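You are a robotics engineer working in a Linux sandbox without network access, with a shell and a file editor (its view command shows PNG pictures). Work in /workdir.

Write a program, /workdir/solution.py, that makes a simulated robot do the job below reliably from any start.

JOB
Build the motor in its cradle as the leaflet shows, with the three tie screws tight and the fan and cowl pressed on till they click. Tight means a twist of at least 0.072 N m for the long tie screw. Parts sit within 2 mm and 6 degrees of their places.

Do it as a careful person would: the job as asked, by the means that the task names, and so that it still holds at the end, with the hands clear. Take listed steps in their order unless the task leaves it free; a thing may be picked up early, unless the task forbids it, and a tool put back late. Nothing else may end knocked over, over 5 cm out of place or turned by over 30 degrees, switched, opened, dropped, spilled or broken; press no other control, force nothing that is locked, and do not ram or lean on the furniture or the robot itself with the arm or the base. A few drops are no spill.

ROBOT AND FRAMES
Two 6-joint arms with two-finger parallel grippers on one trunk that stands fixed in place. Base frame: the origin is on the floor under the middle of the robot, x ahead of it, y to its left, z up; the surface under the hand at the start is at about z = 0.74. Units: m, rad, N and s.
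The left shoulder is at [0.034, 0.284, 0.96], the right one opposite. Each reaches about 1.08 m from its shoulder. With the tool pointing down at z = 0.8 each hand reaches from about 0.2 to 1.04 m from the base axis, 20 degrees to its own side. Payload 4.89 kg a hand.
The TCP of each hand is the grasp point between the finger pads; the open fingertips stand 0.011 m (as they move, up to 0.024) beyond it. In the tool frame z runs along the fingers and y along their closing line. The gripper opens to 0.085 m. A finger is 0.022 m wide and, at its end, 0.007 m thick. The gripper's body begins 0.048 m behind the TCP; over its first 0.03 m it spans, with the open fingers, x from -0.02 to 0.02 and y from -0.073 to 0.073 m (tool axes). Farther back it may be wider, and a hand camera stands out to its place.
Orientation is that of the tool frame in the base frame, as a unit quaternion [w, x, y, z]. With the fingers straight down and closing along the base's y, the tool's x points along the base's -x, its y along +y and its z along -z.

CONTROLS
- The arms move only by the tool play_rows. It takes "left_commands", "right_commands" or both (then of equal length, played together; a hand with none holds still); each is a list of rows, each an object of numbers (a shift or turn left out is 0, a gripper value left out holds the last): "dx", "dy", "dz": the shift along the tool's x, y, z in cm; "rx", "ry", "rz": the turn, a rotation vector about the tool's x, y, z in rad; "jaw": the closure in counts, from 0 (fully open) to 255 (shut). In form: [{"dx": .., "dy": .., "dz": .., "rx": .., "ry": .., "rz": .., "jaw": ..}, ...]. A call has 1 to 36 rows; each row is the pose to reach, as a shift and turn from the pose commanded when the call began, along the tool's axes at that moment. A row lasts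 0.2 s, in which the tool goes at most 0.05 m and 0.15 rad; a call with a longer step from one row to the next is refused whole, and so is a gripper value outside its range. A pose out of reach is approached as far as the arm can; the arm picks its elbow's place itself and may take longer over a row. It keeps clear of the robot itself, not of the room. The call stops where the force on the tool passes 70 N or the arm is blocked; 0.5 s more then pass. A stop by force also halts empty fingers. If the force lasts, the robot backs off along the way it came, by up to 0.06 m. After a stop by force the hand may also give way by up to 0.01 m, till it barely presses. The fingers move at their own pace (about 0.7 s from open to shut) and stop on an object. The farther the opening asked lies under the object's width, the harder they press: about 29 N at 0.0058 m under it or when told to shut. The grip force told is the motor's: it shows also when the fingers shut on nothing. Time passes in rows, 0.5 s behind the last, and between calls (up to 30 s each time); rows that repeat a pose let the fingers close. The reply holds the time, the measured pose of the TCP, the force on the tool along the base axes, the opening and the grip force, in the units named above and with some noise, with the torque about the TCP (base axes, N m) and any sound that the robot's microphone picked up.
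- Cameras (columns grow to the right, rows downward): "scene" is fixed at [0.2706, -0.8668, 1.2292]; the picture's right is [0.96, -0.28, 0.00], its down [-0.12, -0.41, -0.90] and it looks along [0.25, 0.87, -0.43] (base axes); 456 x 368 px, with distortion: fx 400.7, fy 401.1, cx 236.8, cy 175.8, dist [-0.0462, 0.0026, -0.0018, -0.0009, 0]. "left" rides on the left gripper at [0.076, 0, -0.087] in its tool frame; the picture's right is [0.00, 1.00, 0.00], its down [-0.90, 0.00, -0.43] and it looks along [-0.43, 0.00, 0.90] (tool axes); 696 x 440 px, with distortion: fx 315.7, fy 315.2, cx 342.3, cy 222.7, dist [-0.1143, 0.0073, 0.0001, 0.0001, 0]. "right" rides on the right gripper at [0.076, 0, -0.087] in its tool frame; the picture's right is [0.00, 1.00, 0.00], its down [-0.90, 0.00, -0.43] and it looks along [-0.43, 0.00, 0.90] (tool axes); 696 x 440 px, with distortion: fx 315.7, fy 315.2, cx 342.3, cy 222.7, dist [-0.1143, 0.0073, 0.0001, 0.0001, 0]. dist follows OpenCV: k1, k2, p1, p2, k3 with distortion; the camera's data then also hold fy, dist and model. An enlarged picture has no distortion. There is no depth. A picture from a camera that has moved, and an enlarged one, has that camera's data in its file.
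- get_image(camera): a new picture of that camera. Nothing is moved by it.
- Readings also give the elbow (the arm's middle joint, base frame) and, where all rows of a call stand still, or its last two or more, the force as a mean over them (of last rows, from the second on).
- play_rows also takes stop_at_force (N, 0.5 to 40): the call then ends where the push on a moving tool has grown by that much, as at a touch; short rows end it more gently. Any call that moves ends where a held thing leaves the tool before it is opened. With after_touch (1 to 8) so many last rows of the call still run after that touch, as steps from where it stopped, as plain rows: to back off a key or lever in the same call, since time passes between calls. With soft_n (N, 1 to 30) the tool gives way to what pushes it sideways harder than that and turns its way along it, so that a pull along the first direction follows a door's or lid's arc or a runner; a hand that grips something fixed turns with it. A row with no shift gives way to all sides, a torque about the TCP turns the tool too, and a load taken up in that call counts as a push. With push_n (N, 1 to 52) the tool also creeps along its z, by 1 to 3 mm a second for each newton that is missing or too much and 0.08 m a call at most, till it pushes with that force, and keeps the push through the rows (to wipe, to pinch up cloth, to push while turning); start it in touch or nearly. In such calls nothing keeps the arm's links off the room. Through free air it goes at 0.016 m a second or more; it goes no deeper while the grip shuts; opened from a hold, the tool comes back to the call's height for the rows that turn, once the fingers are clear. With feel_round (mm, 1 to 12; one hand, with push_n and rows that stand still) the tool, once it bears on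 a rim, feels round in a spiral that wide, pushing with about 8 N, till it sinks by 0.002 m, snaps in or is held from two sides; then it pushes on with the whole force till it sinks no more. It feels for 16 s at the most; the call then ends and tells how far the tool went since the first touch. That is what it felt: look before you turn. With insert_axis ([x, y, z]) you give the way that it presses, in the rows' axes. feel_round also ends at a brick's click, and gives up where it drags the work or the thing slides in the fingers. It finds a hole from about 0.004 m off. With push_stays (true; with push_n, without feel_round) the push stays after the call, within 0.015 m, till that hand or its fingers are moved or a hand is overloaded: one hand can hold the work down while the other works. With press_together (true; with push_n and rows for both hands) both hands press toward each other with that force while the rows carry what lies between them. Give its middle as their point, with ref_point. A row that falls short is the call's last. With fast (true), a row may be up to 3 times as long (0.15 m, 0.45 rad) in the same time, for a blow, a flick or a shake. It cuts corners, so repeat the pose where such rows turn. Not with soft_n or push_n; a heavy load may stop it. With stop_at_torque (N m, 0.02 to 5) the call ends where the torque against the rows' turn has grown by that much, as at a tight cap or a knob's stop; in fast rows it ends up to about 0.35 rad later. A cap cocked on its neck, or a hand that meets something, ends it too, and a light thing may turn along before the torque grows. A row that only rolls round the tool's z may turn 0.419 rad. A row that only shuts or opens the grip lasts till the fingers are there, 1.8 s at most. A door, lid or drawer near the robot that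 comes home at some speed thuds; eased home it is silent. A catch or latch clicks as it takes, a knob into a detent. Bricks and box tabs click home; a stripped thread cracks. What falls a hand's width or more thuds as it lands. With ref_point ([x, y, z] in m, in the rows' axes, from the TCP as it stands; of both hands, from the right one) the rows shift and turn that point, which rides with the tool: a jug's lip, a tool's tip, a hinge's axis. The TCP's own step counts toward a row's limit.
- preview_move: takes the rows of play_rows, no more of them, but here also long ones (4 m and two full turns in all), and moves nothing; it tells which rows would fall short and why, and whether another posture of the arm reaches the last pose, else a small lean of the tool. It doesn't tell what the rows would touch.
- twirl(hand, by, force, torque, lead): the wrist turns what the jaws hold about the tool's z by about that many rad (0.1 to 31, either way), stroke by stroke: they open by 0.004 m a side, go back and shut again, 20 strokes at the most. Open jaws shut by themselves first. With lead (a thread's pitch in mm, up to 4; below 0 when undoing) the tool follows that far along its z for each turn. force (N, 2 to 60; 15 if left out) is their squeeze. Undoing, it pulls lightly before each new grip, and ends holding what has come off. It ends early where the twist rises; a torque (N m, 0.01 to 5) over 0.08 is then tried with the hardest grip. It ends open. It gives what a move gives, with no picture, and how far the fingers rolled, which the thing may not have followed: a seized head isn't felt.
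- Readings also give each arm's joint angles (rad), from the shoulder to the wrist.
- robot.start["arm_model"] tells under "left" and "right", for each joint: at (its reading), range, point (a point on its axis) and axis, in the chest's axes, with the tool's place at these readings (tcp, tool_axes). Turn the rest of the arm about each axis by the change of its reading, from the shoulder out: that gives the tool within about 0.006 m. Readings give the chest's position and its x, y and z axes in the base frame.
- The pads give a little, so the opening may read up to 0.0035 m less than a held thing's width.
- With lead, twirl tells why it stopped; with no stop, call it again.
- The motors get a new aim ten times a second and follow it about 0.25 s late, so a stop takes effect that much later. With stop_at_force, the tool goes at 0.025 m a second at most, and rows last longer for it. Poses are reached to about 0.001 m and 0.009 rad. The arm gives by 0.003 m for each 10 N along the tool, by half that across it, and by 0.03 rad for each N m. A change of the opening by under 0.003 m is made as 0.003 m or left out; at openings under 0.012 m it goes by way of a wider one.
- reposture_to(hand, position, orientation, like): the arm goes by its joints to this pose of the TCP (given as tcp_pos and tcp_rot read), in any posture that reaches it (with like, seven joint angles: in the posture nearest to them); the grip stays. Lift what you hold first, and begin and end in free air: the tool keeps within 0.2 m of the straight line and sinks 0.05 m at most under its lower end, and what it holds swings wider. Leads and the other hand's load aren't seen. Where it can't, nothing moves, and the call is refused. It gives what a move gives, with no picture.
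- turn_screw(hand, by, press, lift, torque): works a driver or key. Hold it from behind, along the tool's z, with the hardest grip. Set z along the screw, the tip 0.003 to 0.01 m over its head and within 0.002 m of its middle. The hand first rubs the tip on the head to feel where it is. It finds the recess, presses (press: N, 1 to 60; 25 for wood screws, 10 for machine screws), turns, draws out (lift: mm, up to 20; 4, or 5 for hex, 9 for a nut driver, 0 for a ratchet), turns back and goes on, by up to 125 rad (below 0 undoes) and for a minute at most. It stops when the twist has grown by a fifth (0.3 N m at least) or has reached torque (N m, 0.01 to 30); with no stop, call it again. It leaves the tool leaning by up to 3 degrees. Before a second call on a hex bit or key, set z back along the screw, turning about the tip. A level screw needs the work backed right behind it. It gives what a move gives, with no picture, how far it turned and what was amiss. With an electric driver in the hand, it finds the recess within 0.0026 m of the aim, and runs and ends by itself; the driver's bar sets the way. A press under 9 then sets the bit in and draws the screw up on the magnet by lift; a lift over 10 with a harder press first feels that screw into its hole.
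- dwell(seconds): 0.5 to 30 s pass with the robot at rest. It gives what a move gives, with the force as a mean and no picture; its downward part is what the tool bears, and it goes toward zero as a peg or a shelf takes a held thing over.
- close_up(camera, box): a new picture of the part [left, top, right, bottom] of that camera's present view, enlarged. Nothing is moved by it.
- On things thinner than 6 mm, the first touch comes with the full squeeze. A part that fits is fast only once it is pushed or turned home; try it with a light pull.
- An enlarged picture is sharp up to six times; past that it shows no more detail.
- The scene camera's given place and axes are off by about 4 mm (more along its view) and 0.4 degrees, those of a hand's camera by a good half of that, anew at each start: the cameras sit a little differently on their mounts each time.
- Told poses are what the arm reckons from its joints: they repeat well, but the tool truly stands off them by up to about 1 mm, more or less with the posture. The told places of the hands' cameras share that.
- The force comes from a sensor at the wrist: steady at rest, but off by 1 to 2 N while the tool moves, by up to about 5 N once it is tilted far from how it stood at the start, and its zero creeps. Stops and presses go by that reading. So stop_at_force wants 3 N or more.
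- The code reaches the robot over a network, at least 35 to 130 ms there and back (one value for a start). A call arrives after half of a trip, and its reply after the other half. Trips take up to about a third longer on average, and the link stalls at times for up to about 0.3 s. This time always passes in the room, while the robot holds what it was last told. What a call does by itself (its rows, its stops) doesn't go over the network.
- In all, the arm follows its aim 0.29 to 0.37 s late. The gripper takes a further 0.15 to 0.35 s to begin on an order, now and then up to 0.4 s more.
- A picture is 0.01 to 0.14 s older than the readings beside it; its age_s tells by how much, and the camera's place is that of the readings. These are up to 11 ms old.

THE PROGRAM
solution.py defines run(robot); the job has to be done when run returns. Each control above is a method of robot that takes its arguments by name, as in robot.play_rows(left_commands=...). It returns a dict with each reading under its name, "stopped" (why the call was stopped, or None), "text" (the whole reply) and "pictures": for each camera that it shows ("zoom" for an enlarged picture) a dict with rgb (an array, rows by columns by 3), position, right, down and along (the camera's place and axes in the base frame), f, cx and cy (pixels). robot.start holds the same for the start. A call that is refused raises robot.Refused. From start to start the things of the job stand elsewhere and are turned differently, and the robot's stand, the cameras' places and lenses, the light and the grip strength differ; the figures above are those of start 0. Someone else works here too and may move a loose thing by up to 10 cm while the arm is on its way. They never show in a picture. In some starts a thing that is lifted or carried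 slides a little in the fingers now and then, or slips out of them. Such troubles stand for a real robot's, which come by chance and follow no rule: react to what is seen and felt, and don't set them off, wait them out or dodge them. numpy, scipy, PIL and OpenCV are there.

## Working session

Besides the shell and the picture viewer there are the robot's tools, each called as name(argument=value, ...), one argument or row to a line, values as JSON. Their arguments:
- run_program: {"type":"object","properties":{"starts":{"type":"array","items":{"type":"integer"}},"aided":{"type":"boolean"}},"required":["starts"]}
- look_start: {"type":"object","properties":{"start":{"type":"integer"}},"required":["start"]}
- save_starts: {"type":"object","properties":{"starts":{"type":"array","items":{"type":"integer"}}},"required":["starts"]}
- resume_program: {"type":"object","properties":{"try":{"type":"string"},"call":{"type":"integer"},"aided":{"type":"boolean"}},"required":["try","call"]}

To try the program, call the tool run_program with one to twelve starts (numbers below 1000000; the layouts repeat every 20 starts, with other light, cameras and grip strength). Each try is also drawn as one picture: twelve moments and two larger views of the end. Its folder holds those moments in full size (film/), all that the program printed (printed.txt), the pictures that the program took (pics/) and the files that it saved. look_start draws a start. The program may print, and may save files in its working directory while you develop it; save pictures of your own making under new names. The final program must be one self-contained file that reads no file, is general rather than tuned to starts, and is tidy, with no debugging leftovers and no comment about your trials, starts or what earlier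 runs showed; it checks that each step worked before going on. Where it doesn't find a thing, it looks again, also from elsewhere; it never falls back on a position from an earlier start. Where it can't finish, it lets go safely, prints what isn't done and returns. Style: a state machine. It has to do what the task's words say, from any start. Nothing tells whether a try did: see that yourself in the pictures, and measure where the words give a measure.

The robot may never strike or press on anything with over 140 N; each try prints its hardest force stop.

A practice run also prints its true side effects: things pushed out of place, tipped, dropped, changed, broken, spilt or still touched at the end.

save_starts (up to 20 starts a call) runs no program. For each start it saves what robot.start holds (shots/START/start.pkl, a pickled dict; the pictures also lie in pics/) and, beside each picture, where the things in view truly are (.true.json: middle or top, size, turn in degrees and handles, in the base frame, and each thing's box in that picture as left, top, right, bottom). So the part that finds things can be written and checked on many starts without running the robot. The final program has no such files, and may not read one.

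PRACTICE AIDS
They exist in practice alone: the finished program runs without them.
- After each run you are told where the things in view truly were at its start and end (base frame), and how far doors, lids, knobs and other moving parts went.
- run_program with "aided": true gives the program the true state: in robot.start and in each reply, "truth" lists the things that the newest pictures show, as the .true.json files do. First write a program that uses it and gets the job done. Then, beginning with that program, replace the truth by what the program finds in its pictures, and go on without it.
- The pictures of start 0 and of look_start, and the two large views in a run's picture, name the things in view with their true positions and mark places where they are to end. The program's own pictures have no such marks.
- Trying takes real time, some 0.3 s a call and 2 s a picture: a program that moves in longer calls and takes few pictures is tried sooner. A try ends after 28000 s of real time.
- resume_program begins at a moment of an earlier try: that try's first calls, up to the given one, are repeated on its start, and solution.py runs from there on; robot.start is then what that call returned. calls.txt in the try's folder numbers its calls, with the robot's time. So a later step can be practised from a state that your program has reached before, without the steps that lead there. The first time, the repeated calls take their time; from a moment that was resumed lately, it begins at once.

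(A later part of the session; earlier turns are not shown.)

```bash
cd /workdir; wc -l src/*.py dev/*.py; cat src/a_head.py
```

```text
    99 src/a_head.py
   133 src/b_shape.py
    65 src/b_table.py
   425 src/c_vision.py
   148 src/d_arm.py
   118 src/e_bench.py
   743 src/f_task.py
    57 dev/base0.py
    12 dev/cfg.py
    31 dev/cfg_driver.py
    16 dev/cfg_side.py
    58 dev/cfg_zoo.py
   279 dev/f_task_old.py
    80 dev/geo.py
    20 dev/h1.py
    33 dev/h2.py
    14 dev/h3.py
     7 dev/h4.py
    30 dev/h5.py
    29 dev/ik.py
    22 dev/inject.py
     1 dev/key_table.py
     7 dev/keys.py
   156 dev/log.py
   114 dev/mock.py
    17 dev/mont.py
    23 dev/rect.py
    22 dev/sl.py
     6 dev/sub.py
    36 dev/surv.py
     7 dev/t1.py
    14 dev/t10.py
     7 dev/t11.py
    15 dev/t12.py
    16 dev/t13.py
    11 dev/t14.py
    16 dev/t15.py
    26 dev/t2.py
    34 dev/t3.py
    18 dev/t4.py
    16 dev/t5.py
    13 dev/t6.py
     5 dev/t7.py
    23 dev/t8.py
    10 dev/t9.py
    22 dev/x1.py
     7 dev/x2.py
    13 dev/x3.py
    15 dev/x4.py
    21 dev/x5.py
    16 dev/zoo.py
  3126 total
"""Builds the small motor in its cradle as the leaflet shows.

The hand cameras find every part by fitting its edges.  A state machine takes
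the parts in the leaflet's order; each step looks again before it grips, checks
the part in the fingers, sets it by feel and checks the result in a picture.
"""
import re
from itertools import product

import cv2
import numpy as np
from scipy.spatial.transform import Rotation

MM = 1e-3
DEG = np.pi / 180
UP = np.array([0.0, 0.0, 1.0])
DOWN = np.diag([-1.0, 1.0, -1.0])             # tool axes with the fingers straight down
TABLE = 0.74                                  # the table's height as told; calibration refines it
FINEST = 7.5 / MM                             # pixels to the metre that a picture is enlarged to at most
WORK_AREA = np.array([[0.15, -0.6], [0.76, 0.6]])


# ------------------------------------------------------------------ geometry

def turn(vector):
    return Rotation.from_rotvec(vector).as_matrix()


def turn_vector(matrix):
    return Rotation.from_matrix(matrix).as_rotvec()


def yawed(angle):
    return turn(UP * angle)


def wrap(angle, period=2 * np.pi):
    return (angle + period / 2) % period - period / 2


def unit(vector):
    return vector / np.maximum(np.linalg.norm(vector, axis=-1, keepdims=True), 1e-12)


def norm(vector):
    return float(np.linalg.norm(vector))


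class Pose:
    """A place p and axes R."""

    def __init__(self, p=(0, 0, 0), R=None):
        self.p = np.array(p, float)
        self.R = np.eye(3) if R is None else np.array(R, float)

    def __mul__(self, other):
        return Pose(self.at(other.p), self.R @ other.R)

    def inverse(self):
        return Pose(-self.R.T @ self.p, self.R.T)

    def at(self, points):
        return np.asarray(points, float) @ self.R.T + self.p

    def local(self, points):
        return (np.asarray(points, float) - self.p) @ self.R

    def moved(self, shift):
        return Pose(self.p + shift, self.R)

    def raised(self, height):
        return self.moved(UP * height)

    @property
    def yaw(self):
        return float(np.arctan2(self.R[1, 0], self.R[0, 0]))

    @property
    def tilt(self):
        return float(np.arccos(np.clip(self.R[2, 2], -1, 1)))


def swing(start, end):
    """The shortest turn from one direction to another."""
    axis = np.cross(start, end)
    return turn(unit(axis) * np.arctan2(norm(axis), start @ end))


def swung(pose, pivot, axis):
    """The pose, swung about a point of its own till its z runs along an axis."""
    axes = swing(pose.R[:, 2], axis) @ pose.R
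    return Pose(pose.at(pivot) - axes @ pivot, axes)


def arch(heights):
    """The lowest curve over the heights that bends only downward."""
    places = np.arange(len(heights))
    return np.max([np.interp(places, [a, b], heights[[a, b]], 0, 0) for a in places for b in places[a:]], axis=0)
```

```bash
cd /workdir; sed -n 1,420p src/f_task.py
```

```text
# ---------------------------------------------------------------------- steps

class Grasp:
    """Where the fingers take a part.  Lengths are given in mm, angles in degrees.

    width, height: the width that is gripped, and the height on the part that the fingertips aim at.
    yaws: the first hand yaw against the part that suits the fingers, and how it repeats.
    spare, pinch: how much wider than the part the fingers open, and how much narrower they are told to shut.
    """

    def __init__(self, width, height, yaws=(0, 0), spare=14, pinch=9):
        self.width, self.point, self.yaws = width * MM, UP * height * MM, np.multiply(yaws, DEG)
        self.opening, self.shut = (width + spare) * MM, max(width - pinch, 0) * MM


class Step:
    """How one part is taken and set.  Lengths are given in mm.

    top: the grasp from above.
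    sides: grasps across the part for when it has fallen over; all but the first only draw it out of a tight place.
    base, spot: the thing that it is aimed at, and the place on that.
    seat, lead: the height of its foot over the table when set, and how much higher it first meets its base.
    short, drop: how far over its seat it may be let go, and the height over its seat that it is lowered to.
    press: the opening and the force with which the fingertips push it home; clicks: it clicks as it gets there.
    """

    def __init__(self, shape, top, sides, base, seat, lead, short=2, drop=-8, spot=(0, 0), press=None, clicks=False):
        self.shape, self.top, self.sides, self.base = shape, top, sides, base
        self.seat, self.lead, self.short, self.drop = np.array([seat, lead, short, drop]) * MM
        self.spot, self.press, self.clicks = np.array([*spot, 0]) * MM, press, clicks


ACROSS_SCREW = [Grasp(5, 28), *(Grasp(6, height, spare=10) for height in (12, 52, 3, 64))]
STEPS = [
    Step(FLANGE, Grasp(32.8, 14.8, (0, 60), spare=10), [], CRADLE, 31, 11),
    Step(BEARING, Grasp(26, 2.5), [Grasp(26, 4)], FLANGE, 47, 6, short=5.5, press=(13, 25)),
    Step(STATOR, Grasp(58, 38), [Grasp(58, 20)], FLANGE, 41, 14),
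    Step(ROTOR, Grasp(9, 99), [Grasp(31, 56), Grasp(9, 18), Grasp(9, 108)], STATOR, 15.3, 92),
    Step(BEARING, Grasp(26, 2.5), [Grasp(26, 4)], ROTOR, 103.8, 42, short=12, press=(13, 25)),
    Step(SHIELD, Grasp(34.4, 31), [], ROTOR, 87, 39),
    *(Step(SCREW, Grasp(8.8, 47), ACROSS_SCREW, SHIELD, 54.5, 59, short=36, drop=27, spot=spot, press=(0, 4))
      for spot in Shape.spots(BOSSES)),
    Step(DRIVER, Grasp(30, 149, (0, 90), pinch=30), [Grasp(26, 120), Grasp(31, 182), Grasp(6, 75), Grasp(6, 35)],
         HOLDER, 2, 72, short=4),
    Step(SEAL, Grasp(20, 2, pinch=4), [Grasp(20, 4.5, pinch=4)], ROTOR, 124, 22, short=20.5, press=(13, 12)),
    Step(FAN, Grasp(46, 2, (22.5, 45)), [Grasp(46, 4, (22.5, 45))], ROTOR, 133.7, 12, short=6, press=(13, 30),
         clicks=True),
    Step(COWL, Grasp(58, 14), [Grasp(58, 12)], SHIELD, 113, 34, short=6, press=(0, 30), clicks=True),
]
SCREW_STEPS = [step for step in STEPS if step.shape is SCREW]

# Places of the left hand; those of the right are mirrored.
LOOKOUTS = [(0.36, 0.24, 1.12), (0.45, 0.2, 1.14), (0.4, 0.38, 1.1), (0.4, 0.08, 1.1)]
PARK = (0.38, 0.58, 1.12)
HANDOVER, HANDOVER_YAW = (0.35, 0.15, 0.99), 68 * DEG

CALIBRATION = [(0.26, 0, 0, 0), (0.2, 0, 12, 0), (0.21, 90, 30, 0), (0.21, -90, 10, 0), (0.23, 130, 35, 0),
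               (0.24, 45, 55, 30), (0.22, 0, 35, 0)]    # distance, yaw, slant and pitch of the views of the cradle
LEANS = np.array([0, -12, 12, -20, 20, -30, 30]) * DEG  # for a part that an upright hand can't get at
STEEPEST = 2.0                                          # the slope at which a carried part rises and sinks
SURE, LIKELY = 0.36, 0.17                               # scores of the fit of a lost part
FALLEN_OVER = 50 * DEG                                  # a part tilted by more is taken across and handed over
RUN_DOWN = 5.5 * MM                                     # the driver's tip in a screw that is home, under a loose one's top
TWIST = 0.12                                            # N m, well over what counts as tight
SETBACKS = 14                                           # how many one step may have


class Trouble(Exception):
    """Something that the job can't go on with."""


class Builder:
    """The state machine: each state is a method that returns the next state."""

    def __init__(self, robot):
        self.robot = robot
        self.arms = {side: Arm(robot, side) for side in ("left", "right")}
        self.arm = self.arms["left"]                     # the arm in work; the other is parked, or is the giver
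        self.bench = Bench()
        self.todo = list(STEPS)
        self.slack_screws = list(SCREW_STEPS)
        self.thing = None                                # the part in work
        self.picker = self.grasp = self.approach = None  # the arm that takes it, and how: the hand's yaw and lean
        self.hold = None                                 # its pose in the tool frame while it is held
        self.giver = None                                # the arm that holds it out to the other
        self.before = None                               # the arm, its pose and its view of the motor without the part
        self.bad_yaws = []                               # those at which a grip of this part has failed
        self.blanks = []                                 # places where a grip has shut on nothing
        self.setbacks = self.misses = 0                  # of this step; since the part was last gripped

    def run(self):
        state = self.survey
        try:
            while state:
                state = state()
        except (Trouble, self.robot.Refused) as trouble:
            self.give_up(trouble)

    @property
    def step(self):
        return self.todo[0]

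    def again(self, state, why):
        """Counts a setback and goes on with the state that mends it."""
        why = f"the {self.step.shape.name} {why}"
        self.setbacks += 1
        if self.setbacks > SETBACKS:
            raise Trouble(why)
        print(why + "; trying again")
        return state

    def lost(self):
        return self.again(self.search, "has slipped out of the fingers")

    # ------------------------------------------------------------ moving about

    def other(self, arm):
        return self.arms["right" if arm.side == "left" else "left"]

    def use(self, arm):
        """Hands the work to an arm and parks the other."""
        if arm is not self.arm:
            self.travel(self.arm.mirrored(PARK))
            self.arm = arm

    def travel(self, goal, opening=None):
        """Goes to the goal over the things on the way, and tells whether it got there.

        The empty hand goes in an arch.  A part is carried low, so that it takes no harm if it falls.
        """
        arm, posts = self.arm, self.bench.posts(self.thing if self.hold else None)
        body, margin = underside(max(arm.opening, opening or 0)), (22 if self.hold else 13) * MM
        if self.hold:
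            body = np.vstack([body, self.thing.shape.hull(self.hold)])
        poses, lifts = [arm.aim] + arm.line(arm.aim, goal, 0.015), []
        for points in (pose.at(body) for pose in poses):
            beside, above = gaps(points, posts)
            lifts.append(margin - 3 * MM - above[beside < margin].min(initial=points[:, 2].min() - arm.table))
        lifts, places = np.array(lifts), np.array([pose.p for pose in poses])
        if self.hold:
            lifts[[0, -1]] = np.maximum(lifts[[0, -1]], 0)
            apart = np.linalg.norm(places[:, None, :2] - places[:, :2], axis=-1)
            lifts = np.max(places[:, 2] + lifts - STEEPEST * apart, axis=1) - places[:, 2]
        else:
            lifts = arch(np.maximum(lifts, 0))
        bends = np.nonzero(np.r_[1, np.abs(np.diff(lifts, 2)) > 0.3 * MM, 1])[0]
        return arm.move(*(poses[k].raised(lifts[k]) for k in bends), goal,
                        jaw=None if opening is None else jaw_count(opening))

    def view_of(self, point, radius, yaws, slant):
        """Goes to where least is hidden round a point, of the places at these yaws, and takes an enlarged picture."""
        arm, posts = self.arm, self.bench.posts()
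        ring = point + SCREW.rim(np.arange(8) * np.pi / 4) * radius
        poses = [arm.viewpoint(point, distance, yaw, slant) for distance in (0.28, 0.35, 0.45) for yaw in yaws]
        poses = [pose for pose in poses if clearance(pose.at(underside(0.085)), posts) > 25 * MM] or poses[-1:]
        poses.sort(key=lambda pose: hidden((ring + point) / 2, pose.at(arm.seat.p), self.bench.solids()).sum() // 2)
        self.travel(next((pose for pose in poses if arm.reaches(pose)), poses[0]), 0.085)
        return self.look(ring, 5 * MM)

    def side_view(self, point, radius, yaw=0.0):
        return self.view_of(point, radius, yaw + np.array([-70, 70, -105, 105]) * DEG * self.arm.sign, 30 * DEG)

    def look(self, points, margin):
        view = self.arm.look(points, margin)
        if self.hold:
            view.blockers.append((self.thing.shape, self.held()))
        if self.giver:
            view.blockers.append((fingers(self.giver.opening), self.giver.pose))
        return view

    def measure(self, thing, shift, reach, angles=(0.2, 0.2, 4), sure=1.0):
        """Fits a thing anew near where it was; a sure fit replaces its pose."""
        shape = thing.shape
        view = self.look(shape.hull(thing.pose), reach + 3 * MM)
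        spread = slack(shift, angles)
        variants = shape.turns(thing.pose) if reach > 10 * MM else None
        fit = match(view, shape, thing.pose, spread, self.bench.solids(thing), reach, variants)
        if fit.score > shape.sure * sure:
            thing.pose = fit.pose
        return fit.score > shape.sure * sure

    # ------------------------------------------------------- getting to know it

    def scan(self, shapes):
        """Looks for waiting things from where the hand is: widely first, then closely at what is left unexplained."""
        arm, bench = self.arm, self.bench
        wide = arm.picture([110, 0, 574, 293])
        bench.learn(wide, arm.table, [shape for shape in shapes if shape not in (SCREW, DRIVER)])
        if set(shapes) & set(bench.missing()):
            bench.learn(arm.overview(), arm.table, [shape for shape in bench.missing() if shape is not SCREW])
        for patch in patches(bench.riddles(wide, arm.table)):
            if set(shapes) & set(bench.missing()):
                bench.learn(arm.look(wide.on_level(corners(patch), arm.table), 10 * MM), arm.table, bench.missing())

    def lookouts(self):
        """Goes from one place with a view of the table to the next."""
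        for place in LOOKOUTS:
            for arm in (self.arm, self.other(self.arm)):
                self.use(arm)
                self.travel(arm.mirrored(place), 0.085)
                yield

    def survey(self):
        for _ in self.lookouts():
            self.scan(self.bench.missing())
            if not self.bench.missing():
                return self.calibrate
        raise Trouble("not found: " + ", ".join(shape.name for shape in self.bench.missing()))

    def calibrate(self):
        """Finds how each camera sits on its hand from views of the cradle."""
        cradle = self.bench.having(CRADLE)[0]
        for arm in (self.arms["right"], self.arms["left"]):
            self.use(arm)
            views = []
            for distance, yaw, slant, pitch in CALIBRATION:
                angles = np.array([-yaw * arm.sign, slant, pitch]) * DEG
                pose = arm.viewpoint(cradle.pose.at(UP * 0.034), distance, *angles)
                if clearance(pose.at(underside(arm.opening)), self.bench.posts()) > 12 * MM and self.travel(pose):
                    views.append(arm.look(CRADLE.hull(cradle.pose), 8 * MM))
            cradle.pose.p[2] = TABLE
            arm.mount, cradle.pose, agreeing = calibrated(views, CRADLE, cradle.pose)
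            if agreeing < 3:
                raise Trouble("the cradle doesn't show well enough to calibrate the cameras")
            arm.table = cradle.pose.p[2]
        self.bench.forget(cradle)
        self.bench.built.append(cradle)
        self.bench.stands.append(Thing(PLATE, cradle.pose))
        return self.choose

    # ---------------------------------------------------- finding a lost part

    def search(self):
        """Looks for a part that is gone, from one place after the other, till it is sure of it."""
        shape, bench = self.thing.shape, self.bench
        best = last = Fit(self.held() if self.hold else self.thing.pose)
        self.hold = None
        bench.forget(self.thing)
        self.arm.move(self.arm.aim.raised(0.06), step=0.02)
        self.dismiss_giver()
        for view, change in self.outlooks(last.pose.at(shape.middle)):
            known = bench.having(shape)
            self.scan([shape])
            for thing in bench.having(shape):
                if thing not in known and self.doubt(thing.pose) > 1:
                    bench.forget(thing)
            if shape not in bench.missing():
                return self.choose
            for fit in self.examine(view, change):
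                fit.score *= 0.7 ** self.doubt(fit.pose)
                best = max(best, fit, key=lambda fit: fit.score)
                if best.score > SURE:
                    return self.adopt(best.pose)
            if best.score > LIKELY and not self.doubt(best.pose):
                return self.adopt(best.pose)
        if best.score < LIKELY:
            raise Trouble(f"the {shape.name} isn't to be found")
        return self.adopt(best.pose)

    def doubt(self, pose):
        """How often a grip has found nothing there."""
        return sum(norm(pose.at(self.thing.shape.middle) - blank) < 8 * MM for blank in self.blanks)

    def outlooks(self, last):
        """Goes to the motor, to the last place of the part and all over the table.  Yields views and what is new."""
        arm, pose, before = self.before
        places = [(arm, pose), (self.arm, self.arm.viewpoint([*last[:2], arm.table], 0.38, 0, 10 * DEG))]
        for viewer, place in places[::1 if norm((last - self.place().p)[:2]) < 0.2 else -1]:
            self.use(viewer)
            self.travel(place, 0.085)
            view = self.arm.overview()
            yield view, changes(before, view, arm.table) if place is pose else self.bench.riddles(view, arm.table)
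        for _ in self.lookouts():
            view = self.arm.overview()
            yield view, self.bench.riddles(view, arm.table)

    def examine(self, view, change):
        """Yields fits of the lost part on the patches of a change, each made from two sides."""
        arm, bench, shape, solids = self.arm, self.bench, self.thing.shape, self.bench.solids()
        seats = [self.place().raised(height) for height in np.arange(0, self.step.lead + 2 * MM, 2 * MM)]
        leads = [(patch, arm.look(view.on_level(corners(patch), arm.table), 15 * MM)) for patch in patches(change, 3)]
        for patch, close in leads:
            pixel = np.argwhere(patch).mean(0)[::-1]
            spot, ground = bench.landing(view, pixel, arm.table), view.on_level(pixel, arm.table)
            levels = [arm.table] + [spot[2]] * int(spot[2] > arm.table + 8 * MM)
            inner = view.read(np.float32(patch), view.project(close.camera.p + close.rays(close.pixels()))) > 0.5
            poses = [] if shape.slender else hunt(close, shape, inner, levels, solids)
            near = [seat for seat in seats if overlap(close, shape, seat, inner, solids) > 0.3]
            if near:
                variants = [pose for seat in near for pose in shape.turns(seat)]
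                spread = slack((2, 2, 2), (2, 2, 3), lever=-shape.middle)
                poses.insert(0, match(close, shape, near[0], spread, solids, 5 * MM, variants).pose)
            if poses:
                second = self.side_view(poses[0].at(shape.middle), max(shape.height / 2, shape.radius) + 15 * MM)
                fits = [confirmed(close, second, shape, pose, solids) for pose in poses]
                yield max(fits, key=lambda fit: fit.score)
            if shape.slender:
                middle, radius = (spot + ground) / 2, 0.7 * shape.height + 15 * MM
                views = self.view_of(middle, radius, [0], 15 * DEG), self.side_view(middle, radius)
                marks = [(view, np.float32(np.where(patch, 1, np.minimum(view.marked(solids, 2), 0))))]
                marks += [(one, one.marked(solids, int(1.5 * MM * one.scale(middle)))) for one in views]
                yield lying(marks, shape, levels, lambda points: bench.floor(points, arm.table))

    def adopt(self, pose):
        """Takes the lost part to be at a pose."""
        shape = self.thing.shape
        if shape.reversible and pose.tilt > np.pi / 2:
            pose = pose * Pose(2 * shape.middle, DOWN)
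        waits = pose.tilt < 4 * DEG and pose.p[2] < self.arm.table + 3 * MM and not shape.stand
        self.bench.loose.insert(0, Thing(shape, Pose(pose.p, yawed(pose.yaw)) if waits else pose, astray=not waits))
        return self.choose

    # ---------------------------------------------------------- taking a part

    def choose(self):
        """Settles which part is next, and with which hand and how it can be taken."""
        if not self.todo:
            return self.finish
        step = self.step
        thing = self.thing = self.bench.having(step.shape)[0]
        if thing.astray and self.in_place(step.short if step.press and not self.misses else 2 * MM):
            return self.settle_in
        arms = sorted(self.arms.values(), key=lambda arm: -arm.sign * thing.pose.p[1])
        for self.grasp, self.picker in product([step.top] if thing.pose.tilt < FALLEN_OVER else step.sides, arms):
            if not thing.astray:
                thing.pose.p[2] = self.picker.table + step.shape.sunk
            for self.approach in self.approaches():
                hand = self.grip_pose()[0]
                if self.picker.reaches(hand.raised(0.2), hand.moved([-10 * MM, 0, 0])):
                    return self.sight
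        raise Trouble(f"the {step.shape.name} lies where no hand can take it")

    def approaches(self):
        """For each lean of the hand at which the fingers have room, the yaw with most room and least turn."""
        pose, leans = self.thing.pose, LEANS
        yaws = np.arange(-10, 11) * 15 * DEG
        if self.grasp is not self.step.top:
            leans = LEANS + np.clip(pose.tilt - np.pi / 2, -30 * DEG, 30 * DEG)
            if pose.tilt < np.pi - FALLEN_OVER:
                yaws = wrap(np.arctan2(-pose.R[1, 2], -pose.R[0, 2])) + np.array([0, -12, 12]) * DEG
        for lean in leans:
            rooms = [min(self.grip_pose((yaw, lean))[1], 12 * MM) - (abs(yaw - np.median(yaws)) / 0.8) ** 2 * MM
                     - 15 * MM * sum(abs(wrap(yaw - bad, np.pi)) < 25 * DEG for bad in self.bad_yaws) for yaw in yaws]
            if max(rooms) > -np.inf:
                yield yaws[np.argmax(rooms)], lean

    def grip_pose(self, approach=None):
        """The hand's pose on the part, as deep as there is room for; and how much room the fingers have there."""
        grasp, pose, (yaw, lean) = self.grasp, self.thing.pose, approach or self.approach
        first, period = grasp.yaws
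        if period:
            yaw += wrap(pose.yaw + first - yaw, period)
        axes, tip = tool(pose.p, yaw, lean).R, UP * fingertip_reach(grasp.width)
        if grasp is self.step.top:
            axes = swing(UP, pose.R[:, 2]) @ axes
            start, way, play = pose.at(grasp.point), -axes[:, 2], self.thing.shape.height - grasp.point[2] - 3 * MM
        else:
            tip[0] = np.clip(lean / (15 * DEG), -1, 1) * 10 * MM        # the lowest corner of the pads
            start, way, play = pose.at(grasp.point) - UP * 10 * MM, UP, 9.5 * MM
        posts, open_hand, shut_hand = self.bench.posts(self.thing), underside(grasp.opening), underside(grasp.width)
        posts = posts[gaps(start[None], posts)[0][0] < 0.25]
        for back in np.r_[np.arange(0, min(play, 10 * MM), 0.5 * MM), np.arange(10 * MM, play, 3 * MM)]:
            hand = Pose(start + way * back, axes) * Pose(-tip)
            if hand.at(shut_hand)[:, 2].min() > self.picker.table + 0.7 * MM:
                room = clearance(hand.at(open_hand), posts)
                if room > 0.7 * MM:
                    return hand, room - back
        return hand, -np.inf

    def sight(self):
        """Measures what the part is to go on, with the hand that will bring it and at the yaw that it will have."""
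        step, hand = self.step, self.grip_pose()[0]
        self.use(self.picker if self.grasp is step.top else self.other(self.picker))
        arm, base = self.arm, self.bench.topmost(SHIELD if step.shape is DRIVER else step.base)
        keyed = step.shape.period and self.grasp is step.top and step.shape is not DRIVER
        yaw = heading(self.hand_for(0, hand.inverse() * self.thing.pose)) if keyed else 0
        self.travel(arm.viewpoint(self.bench.topmost(CRADLE).pose.at(UP * 0.034), 0.27, yaw, 12 * DEG), 0.085)
        self.measure(base, (1, 1, 0.3), 4 * MM, (0.5, 0.5, 1))
        self.before = arm, arm.aim, arm.overview()
        self.use(self.picker)
        return self.locate

    def locate(self):
        """Comes down over the part.  One that waits is measured from afar and again just before the grip."""
        thing, grasp = self.thing, self.grasp
        top = thing.shape.hull(thing.pose)[:, 2].max() - thing.pose.at(grasp.point)[2] + 10 * MM
        far = max(top + 20 * MM, self.arm.table + 85 * MM - thing.pose.at(grasp.point)[2])
        for height, shift, reach in ((far, 3, 14 * MM), (top + 4 * MM, 2, 4 * MM)):
            self.travel(self.grip_pose()[0] * Pose(-UP * height), grasp.opening)
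            if thing.astray:
                continue
            if not self.measure(thing, (shift, shift, 0.3), reach, sure=0.9 ** self.setbacks):
                return self.again(self.search, "isn't where it was")
        return self.grip

    def grip(self):
        """Goes round the part by feel, shuts the fingers and lifts it."""
        arm, grasp, thing, from_top = self.arm, self.grasp, self.thing, self.grasp is self.step.top
        goal = self.grip_pose()[0]
        above = goal * Pose(UP * goal.local(arm.aim.p)[2])
        arm.move(above)
        if not arm.move(goal.raised(0 if from_top else -2 * MM), step=0.005, stop_at_force=6):
            if norm(arm.pose.p - goal.p) > 3 * MM:
                self.bad_yaws.append(heading(goal))
                return self.missed(above, "is in the fingers' way")
            goal = goal * Pose(UP * (goal.local(arm.pose.p)[2] - 0.6 * MM))
            arm.move(goal)
        arm.settle(goal)
        arm.grip(grasp.shut)
        if not self.gripping():
            arm.grip(grasp.opening)
            self.blanks.append(thing.pose.at(thing.shape.middle))
            return self.missed(above, "didn't come between the fingers")
        hold = arm.pose.inverse() * thing.pose
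        hold = swung(hold, grasp.point, unit(hold.R[:, 2] * [1, 0, 1]))
        hold.p[1] += np.mean(arm.middles or [0]) - hold.at(grasp.point)[1]
        self.dismiss_giver()
        self.hold, self.misses, stand = hold, 0, thing.stand()
        arm.clicks = self.other(arm).clicks = 0
```

```bash
cd /workdir; sed -n 420,743p src/f_task.py
```

```text
        arm.clicks = self.other(arm).clicks = 0
        self.bench.take(thing)
        arm.move(arm.aim.raised(sum(shape.height for shape, _ in stand) + 12 * MM), step=0.01)
        if not self.gripping():
            return self.lost()
        if not from_top:
            goal = tool(self.place().p + UP * (self.step.lead + thing.shape.height + 30 * MM))
            return self.present if grasp is self.step.sides[0] and self.other(arm).reaches(goal) else self.set_down
        return self.set_down if self.approach[1] else self.aim_driver if thing.shape is DRIVER else self.carry

    def missed(self, above, why):
        """Draws back from a grip that has failed."""
        self.arm.move(above)
        return self.again((self.take_back if self.setbacks % 2 else self.offer) if self.giver else self.search, why)

    def gripping(self, arm=None, grasp=None):
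        arm, width = arm or self.arm, (grasp or self.grasp).width
        return abs(arm.opening - width) < 4.5 * MM and arm.opening > 0.7 * width and arm.squeeze > 2

    def clicked(self):
        return self.step.clicks and any(arm.clicks for arm in self.arms.values())

    def held(self):
        return self.arm.pose * self.hold

    def check_hold(self):
        """Measures how the part sits in the fingers, where it may have slid down.  Returns whether it shows there."""
        arm, shape, guess = self.arm, self.thing.shape, self.held()
        view = arm.look(np.vstack([shape.hull(guess), shape.hull(guess.raised(-8 * MM))]), 3 * MM)
        pivot = self.grasp.point + UP * min(18 * MM, (shape.height - self.grasp.point[2]) / 2)
        spread = slack((1, 0.6, 0.7), (0.3, 1.5, 3), arm.pose.R, -guess.R @ pivot)
        swings = [swung(guess, pivot, turn(arm.pose.R[:, 1] * angle * DEG) @ guess.R[:, 2])
                  for angle in ((-3, -1.5, 0, 1.5, 3) if shape.slender else (0,))]
        slides = [Pose(pose.p - UP * slide * MM, pose.R @ yawed(angle * DEG)) for pose in swings
                  for slide in range(-2, 23, 2) for angle in ((-4, 0, 4) if shape.period else (0,))]
        still, slid = (match(view, shape, guess, spread, reach=2.5 * MM, variants=poses, tries=4)
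                       for poses in (swings, slides))
        fit = slid if slid.score > still.score + 0.05 else still
        if fit.score > shape.sure:
            self.hold = arm.pose.inverse() * fit.pose
            arm.middles.append(self.hold.at(pivot)[1])
        return fit.score > shape.sure

    def lower(self, depth, force=None):
        """Goes down till the part meets more than the fingers can push without sliding on it."""
        self.arm.move(self.arm.aim.raised(-depth), step=0.0015, stop_at_force=force or max(0.38 * self.arm.squeeze, 4))
        self.arm.rest()

    def let_go(self):
        self.thing.pose, self.hold = self.held(), None
        self.arm.grip(self.grasp.opening)

    def resting_place(self):
        """The hand's pose that has the part in its stand, or on a free place of the table that both hands reach."""
        arm, shape, held, from_top = self.arm, self.thing.shape, self.held(), self.grasp is self.step.top
        axes = yawed(held.yaw) if from_top else tool(held.p, 0, self.approach[1]).R @ self.hold.R
        if from_top and shape.stand:
            return Pose(self.bench.topmost(shape.stand).pose.p + UP * shape.sunk, axes) * self.hold.inverse()
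        hull, posts = shape.hull(Pose(R=axes)), self.bench.posts()
        offset = np.r_[hull.mean(0)[:2], hull[:, 2].min()]
        grid = np.mgrid[0.34:0.52:0.02, -0.4:0.41:0.02, :1].reshape(3, -1).T + UP * arm.table
        for place in sorted(grid, key=lambda place: norm(place - held.p)):
            hand, points = Pose(place - offset, axes) * self.hold.inverse(), hull + place - offset
            later = tool(hand.p) if from_top else tool(place + UP * 20 * MM)
            body = np.vstack([points, hand.at(underside(self.grasp.opening)), later.at(underside(0.085))])
            if points[:, 0].min() > 0.29 and clearance(body, posts) > 18 * MM:
                if arm.reaches(later.raised(0.2), later.moved([-25 * MM, 0, 0]), hand):
                    return hand
        raise Trouble(f"there is no place to put the {shape.name} down")

    def put_down(self):
        """Brings the part down on a resting place.  Returns whether it got there."""
        goal, stand = self.resting_place(), self.grasp is self.step.top and self.thing.shape.stand
        height = 20 * MM + (stand.height if stand else 0)
        if self.travel(goal.raised(height)):
            self.lower(height + 8 * MM, 5)
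        return self.arm.pose.p[2] < goal.p[2] + 18 * MM

    def set_down(self):
        """Puts the part down, to take it anew."""
        arm, thing = self.arm, self.thing
        rests = self.put_down()
        if not self.gripping():
            return self.lost()
        if not rests:
            return self.again(self.set_down, "doesn't come down on its resting place")
        self.let_go()
        if self.grasp is not self.step.top:
            return self.again(self.search, "had to be laid down")
        thing.pose, thing.astray = Pose(thing.pose.p, yawed(thing.pose.yaw)), False
        self.bench.loose.insert(0, thing)
        arm.move(arm.aim.raised(thing.shape.height + 15 * MM - self.grasp.point[2]))
        return self.choose

    # ------------------------------------------- handing a fallen part over

    def present(self):
        """Turns the hand till the part that lay is upright, where the other hand can take it from above."""
        arm, axis = self.arm, self.hold.R[:, 2]
        pitch = -abs(np.arctan2(-axis[0], -axis[2]))
        place = arm.mirrored(HANDOVER).p + UP * 0.27 * max(-np.cos(pitch), 0)
        yaw = HANDOVER_YAW * arm.sign
        arrived = self.travel(tool(place, yaw, self.approach[1])) and arm.move(tool(place, yaw, pitch))
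        if not self.gripping():
            return self.lost()
        if not arrived:
            return self.again(self.set_down, "didn't get to the other hand")
        self.thing.pose, self.hold = self.held(), None
        self.giver, self.arm = arm, self.other(arm)
        return self.offer

    def offer(self):
        """Measures the part that is held out from two sides, and plans a grip with the fingers across the giver's."""
        giver, thing, shape = self.giver, self.thing, self.thing.shape
        giver.rest()
        if not self.gripping(giver, self.step.sides[0]):
            return self.lost()
        self.grasp, self.approach = self.step.top, ((HANDOVER_YAW - np.pi / 2) * giver.sign, 0)
        top, radius = thing.pose.at(UP * shape.height), shape.radius + 0.25 * min(shape.height, 0.1) + 10 * MM
        second, first = self.side_view(top, radius, self.approach[0]), self.view_of(top, radius, self.approach[:1], 0.3)
        spread = slack((4, 1, 3), (3, 2, 0.3), giver.pose.R, -thing.pose.R @ self.step.sides[0].point)
        fit = match(first, shape, thing.pose, spread, (), 7 * MM, shape.turns(thing.pose))
        fit = confirmed(first, second, shape, fit.pose, [])
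        if fit.score > LIKELY and norm(fit.pose.at(UP * shape.height) - top) < 15 * MM:
            thing.pose = swung(fit.pose, UP * shape.height, thing.pose.R[:, 2])
        self.travel(self.grip_pose()[0].raised(0.13))
        return self.locate

    def take_back(self):
        """The giver keeps a part that the other hand can't get hold of, to lay it down."""
        self.arm.move(self.arm.aim.raised(0.13))
        self.use(self.giver)
        self.hold, self.grasp, self.giver = self.arm.pose.inverse() * self.thing.pose, self.step.sides[0], None
        axis = self.hold.R[:, 2]
        self.approach = 0, np.clip(np.arctan2(axis[2], axis[0]), -30 * DEG, 30 * DEG)
        self.arm.move(tool(self.arm.aim.p, heading(self.arm.aim), self.approach[1]))
        return self.set_down

    def dismiss_giver(self):
        """The hand that held the part out lets go, draws back and parks."""
        if self.giver:
            giver, self.giver = self.giver, None
            park = giver.mirrored(PARK)
            giver.grip(self.step.sides[0].opening)
            giver.move(giver.aim * Pose(-UP * 0.07), step=0.02)
            giver.move(giver.aim * Pose(-UP * 0.05), tool(park.p, heading(giver.aim)), park)

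    # --------------------------------------------------------- setting a part

    def place(self):
        """The pose that the part is to have, but for a yaw that it may differ by."""
        step, base = self.step, self.bench.topmost(self.step.base)
        mouth = min(self.arm.table + step.seat + step.lead - base.pose.p[2], base.shape.height)
        keyed = self.thing if step.shape is DRIVER else self.bench.topmost(FLANGE if step.shape is SHIELD else CRADLE)
        return Pose([*base.pose.at(step.spot + UP * mouth)[:2], self.arm.table + step.seat], yawed(keyed.pose.yaw))

    def in_place(self, short):
        """Whether the part is at its place, or at most that far over it."""
        shape, pose, place = self.step.shape, self.thing.pose, self.place()
        off = pose.at(shape.middle) - place.at(shape.middle)
        askew = max(pose.tilt, abs(wrap(pose.yaw - place.yaw, shape.period)) if shape.period else 0)
        return norm(off[:2]) < 2.5 * MM + shape.height / 40 and -3 * MM < off[2] < short and askew < 6 * DEG

    def hand_for(self, height, hold=None):
        """The hand's pose that holds the part upright over its place, that high over its seat."""
        shape, place, hold = self.step.shape, self.place(), hold or self.hold
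        yaw = -heading(hold.inverse())
        if shape.period:
            yaw = yaw if self.thing.astray else self.thing.pose.yaw
            yaw += wrap(place.yaw - yaw, shape.period)
        return Pose(place.p + UP * height, yawed(yaw)) * hold.inverse()

    def carry(self):
        """Brings the part over its place and measures how it sits in the fingers."""
        step = self.step
        arrived = self.travel(self.hand_for(step.lead + 20 * MM))
        if not self.gripping():
            return self.lost()
        if not arrived:
            return self.again(self.carry, "didn't get to its place")
        if step.shape is not SCREW:
            self.check_hold()
        if self.misses or step.shape is DRIVER:
            self.measure(self.bench.topmost(step.base), (1, 1, 0.3), 3 * MM, (0.2, 0.2, 1))
        return self.insert

    def insert(self):
        """Lowers the part by feel.  After a miss it tries again, farther and farther round the aim."""
        arm, step = self.arm, self.step
        aside = yawed(2.4 * self.misses)[:, 0] * 0.8 * MM * np.sqrt(self.misses)
        start = self.hand_for(step.lead + 12 * MM).moved(aside)
        arm.move(start, step=0.01)
        arm.settle(start, self.hold.p, (0.35 if step.shape is SCREW else 0.6) * MM)
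        self.lower(step.lead + 12 * MM - step.drop, 4 if step.shape is SCREW else None)
        if not self.gripping():
            return self.lost()
        if self.held().p[2] - self.place().p[2] > step.short and not self.clicked():
            arm.move(start, step=0.01)
            self.misses += 1
            anew = self.misses == 4 and not step.shape.stand
            return self.again(self.set_down if anew else self.carry, "doesn't go in")
        self.let_go()
        self.misses = 0
        return self.settle_in

    def settle_in(self):
        """Notes the part as part of the motor, or the driver as back in its holder."""
        thing = self.thing
        self.bench.forget(thing)
        (self.bench.loose if thing.shape is DRIVER else self.bench.built).append(thing)
        thing.astray = False
        return self.press if self.step.press else self.check

    def press(self):
        """Pushes the part home with the fingertips, and feels how high it sits then."""
        arm, step, thing = self.arm, self.step, self.thing
        opening, force = step.press[0] * MM, step.press[1]
        start = fingertips(thing.pose.at(UP * (thing.shape.height + 6 * MM)), opening, heading(arm.aim))
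        if norm((arm.aim.p - start.p)[:2]) > 5 * MM:
            self.travel(start.raised(15 * MM))
        arm.move(start.raised(max(arm.aim.p[2] - start.p[2], 0)))
        arm.grip(opening)
        for harder in (1, 1.5):
            arm.move(start)
            arm.move(start.raised(self.place().p[2] - thing.pose.p[2] - 10 * MM - harder * force * 0.3 * MM),
                     step=0.001, stop_at_force=harder * force)
            arm.rest()
            high = arm.pose.p[2] - fingertip_reach(arm.opening) - thing.shape.height - self.place().p[2]
            if step.clicks and not self.clicked():
                home = harder > 1 and high < 0.8 * MM
            else:
                home = high < 1.8 * MM
            if home and high > -3 * MM:
                return self.check
        self.misses += 1
        return self.again(self.search, "doesn't sit home")

    def check(self):
        """Draws the hand back and looks whether the part sits at its place."""
        arm, step, thing = self.arm, self.step, self.thing
        thing.pose.p[2] = arm.table + step.seat
        clear = fingertips(thing.pose.at(UP * (max(thing.shape.height, 30 * MM) + 25 * MM)), 0, heading(arm.aim))
        arm.move(arm.aim.raised(max(clear.p[2] - arm.aim.p[2], 0)))
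        self.travel(clear, 0.07)
        if step.shape is not SCREW and not (self.measure(thing, (2, 2, 1), 6 * MM, sure=0.75) and self.in_place(4 * MM)):
            return self.again(self.search, "doesn't show at its place")
        if step.shape is not DRIVER or not self.slack_screws:
            self.todo.pop(0)
            self.setbacks, self.bad_yaws, self.blanks = 0, [], []
        return self.choose

    # ------------------------------------------------------------ the screws

    def over_screw(self, height):
        """The upright hand's pose with the driver's tip that high over the top of a loose screw."""
        step = self.slack_screws[0]
        head = self.bench.topmost(SHIELD).pose.at(step.spot + UP * 26 * MM)
        head[2] = self.arm.table + step.seat + SCREW.height + height
        return tool(head - DOWN @ self.hold.p)

    def aim_driver(self):
        """Holds the driver over the next screw and measures its tip; one that sits askew goes back to be taken anew."""
        arm = self.arm
        if not self.slack_screws:
            return self.carry
        arrived = self.travel(self.over_screw(24 * MM))
        if not self.gripping():
            return self.lost()
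        if not arrived:
            return self.again(self.aim_driver, "didn't get to the screw")
        if not self.check_hold():
            return self.again(self.carry, "doesn't show in the fingers")
        slid = self.hold.p[2] - self.grasp.point[2] - fingertip_reach(arm.opening)
        askew = norm(self.hold.p[:2]) > 7 * MM or slid > 12 * MM
        return self.again(self.carry, "sits askew in the fingers") if askew else self.tighten

    def tighten(self):
        """Turns a screw till the twist rises.  A screw counts as tight once it takes the twist without turning."""
        arm, start = self.arm, self.over_screw(12 * MM)
        arm.move(start.raised(arm.aim.p[2] - start.p[2]), start, step=0.015)
        arm.settle(start, self.hold.p)
        arm.move(arm.aim.raised(-27 * MM), step=0.001, stop_at_force=4)
        touched = arm.stopped and self.over_screw(0).p[2] - arm.pose.p[2] < 11 * MM
        arm.move(arm.aim.raised(6 * MM))
        turned = 0
        for _ in range(5 if touched and self.gripping() else 0):
            turned += arm.turn_screw(by=60, press=10, lift=4, torque=TWIST)
            if arm.stopped:
                break
        sunk = self.over_screw(0).p[2] - arm.pose.p[2]
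        twisted = "twist has grown" in (arm.stopped or "")
        arm.move(arm.aim.raised(sunk + 15 * MM), step=0.005)
        screw = self.slack_screws.pop(0)
        if turned > 1.5:
            self.slack_screws += [other for other in SCREW_STEPS if other not in [screw, *self.slack_screws]]
            self.slack_screws.append(screw)
        elif not (twisted and RUN_DOWN < sunk < 3 * RUN_DOWN):
            self.slack_screws.append(screw)
            return self.again(self.aim_driver, "didn't get the screw tight")
        return self.aim_driver

    # -------------------------------------------------------------- the ends

    def finish(self):
        self.travel(self.arm.mirrored(PARK))
        print("The motor is built.")

    def give_up(self, trouble):
        """Tells what isn't done, puts down what is held and parks."""
        print(f"Stopped: {trouble}. Not done: " + ", ".join(step.shape.name for step in self.todo))
        try:
            if self.giver:
                self.take_back()
            if self.hold:
                self.put_down()
                self.let_go()
            self.arm.move(self.arm.aim.raised(0.08), step=0.02)
            self.travel(self.arm.mirrored(PARK), 0.085)
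        except (Trouble, self.robot.Refused) as further:
            print(f"The hand stays where it is: {further}.")


def run(robot):
    Builder(robot).run()
```

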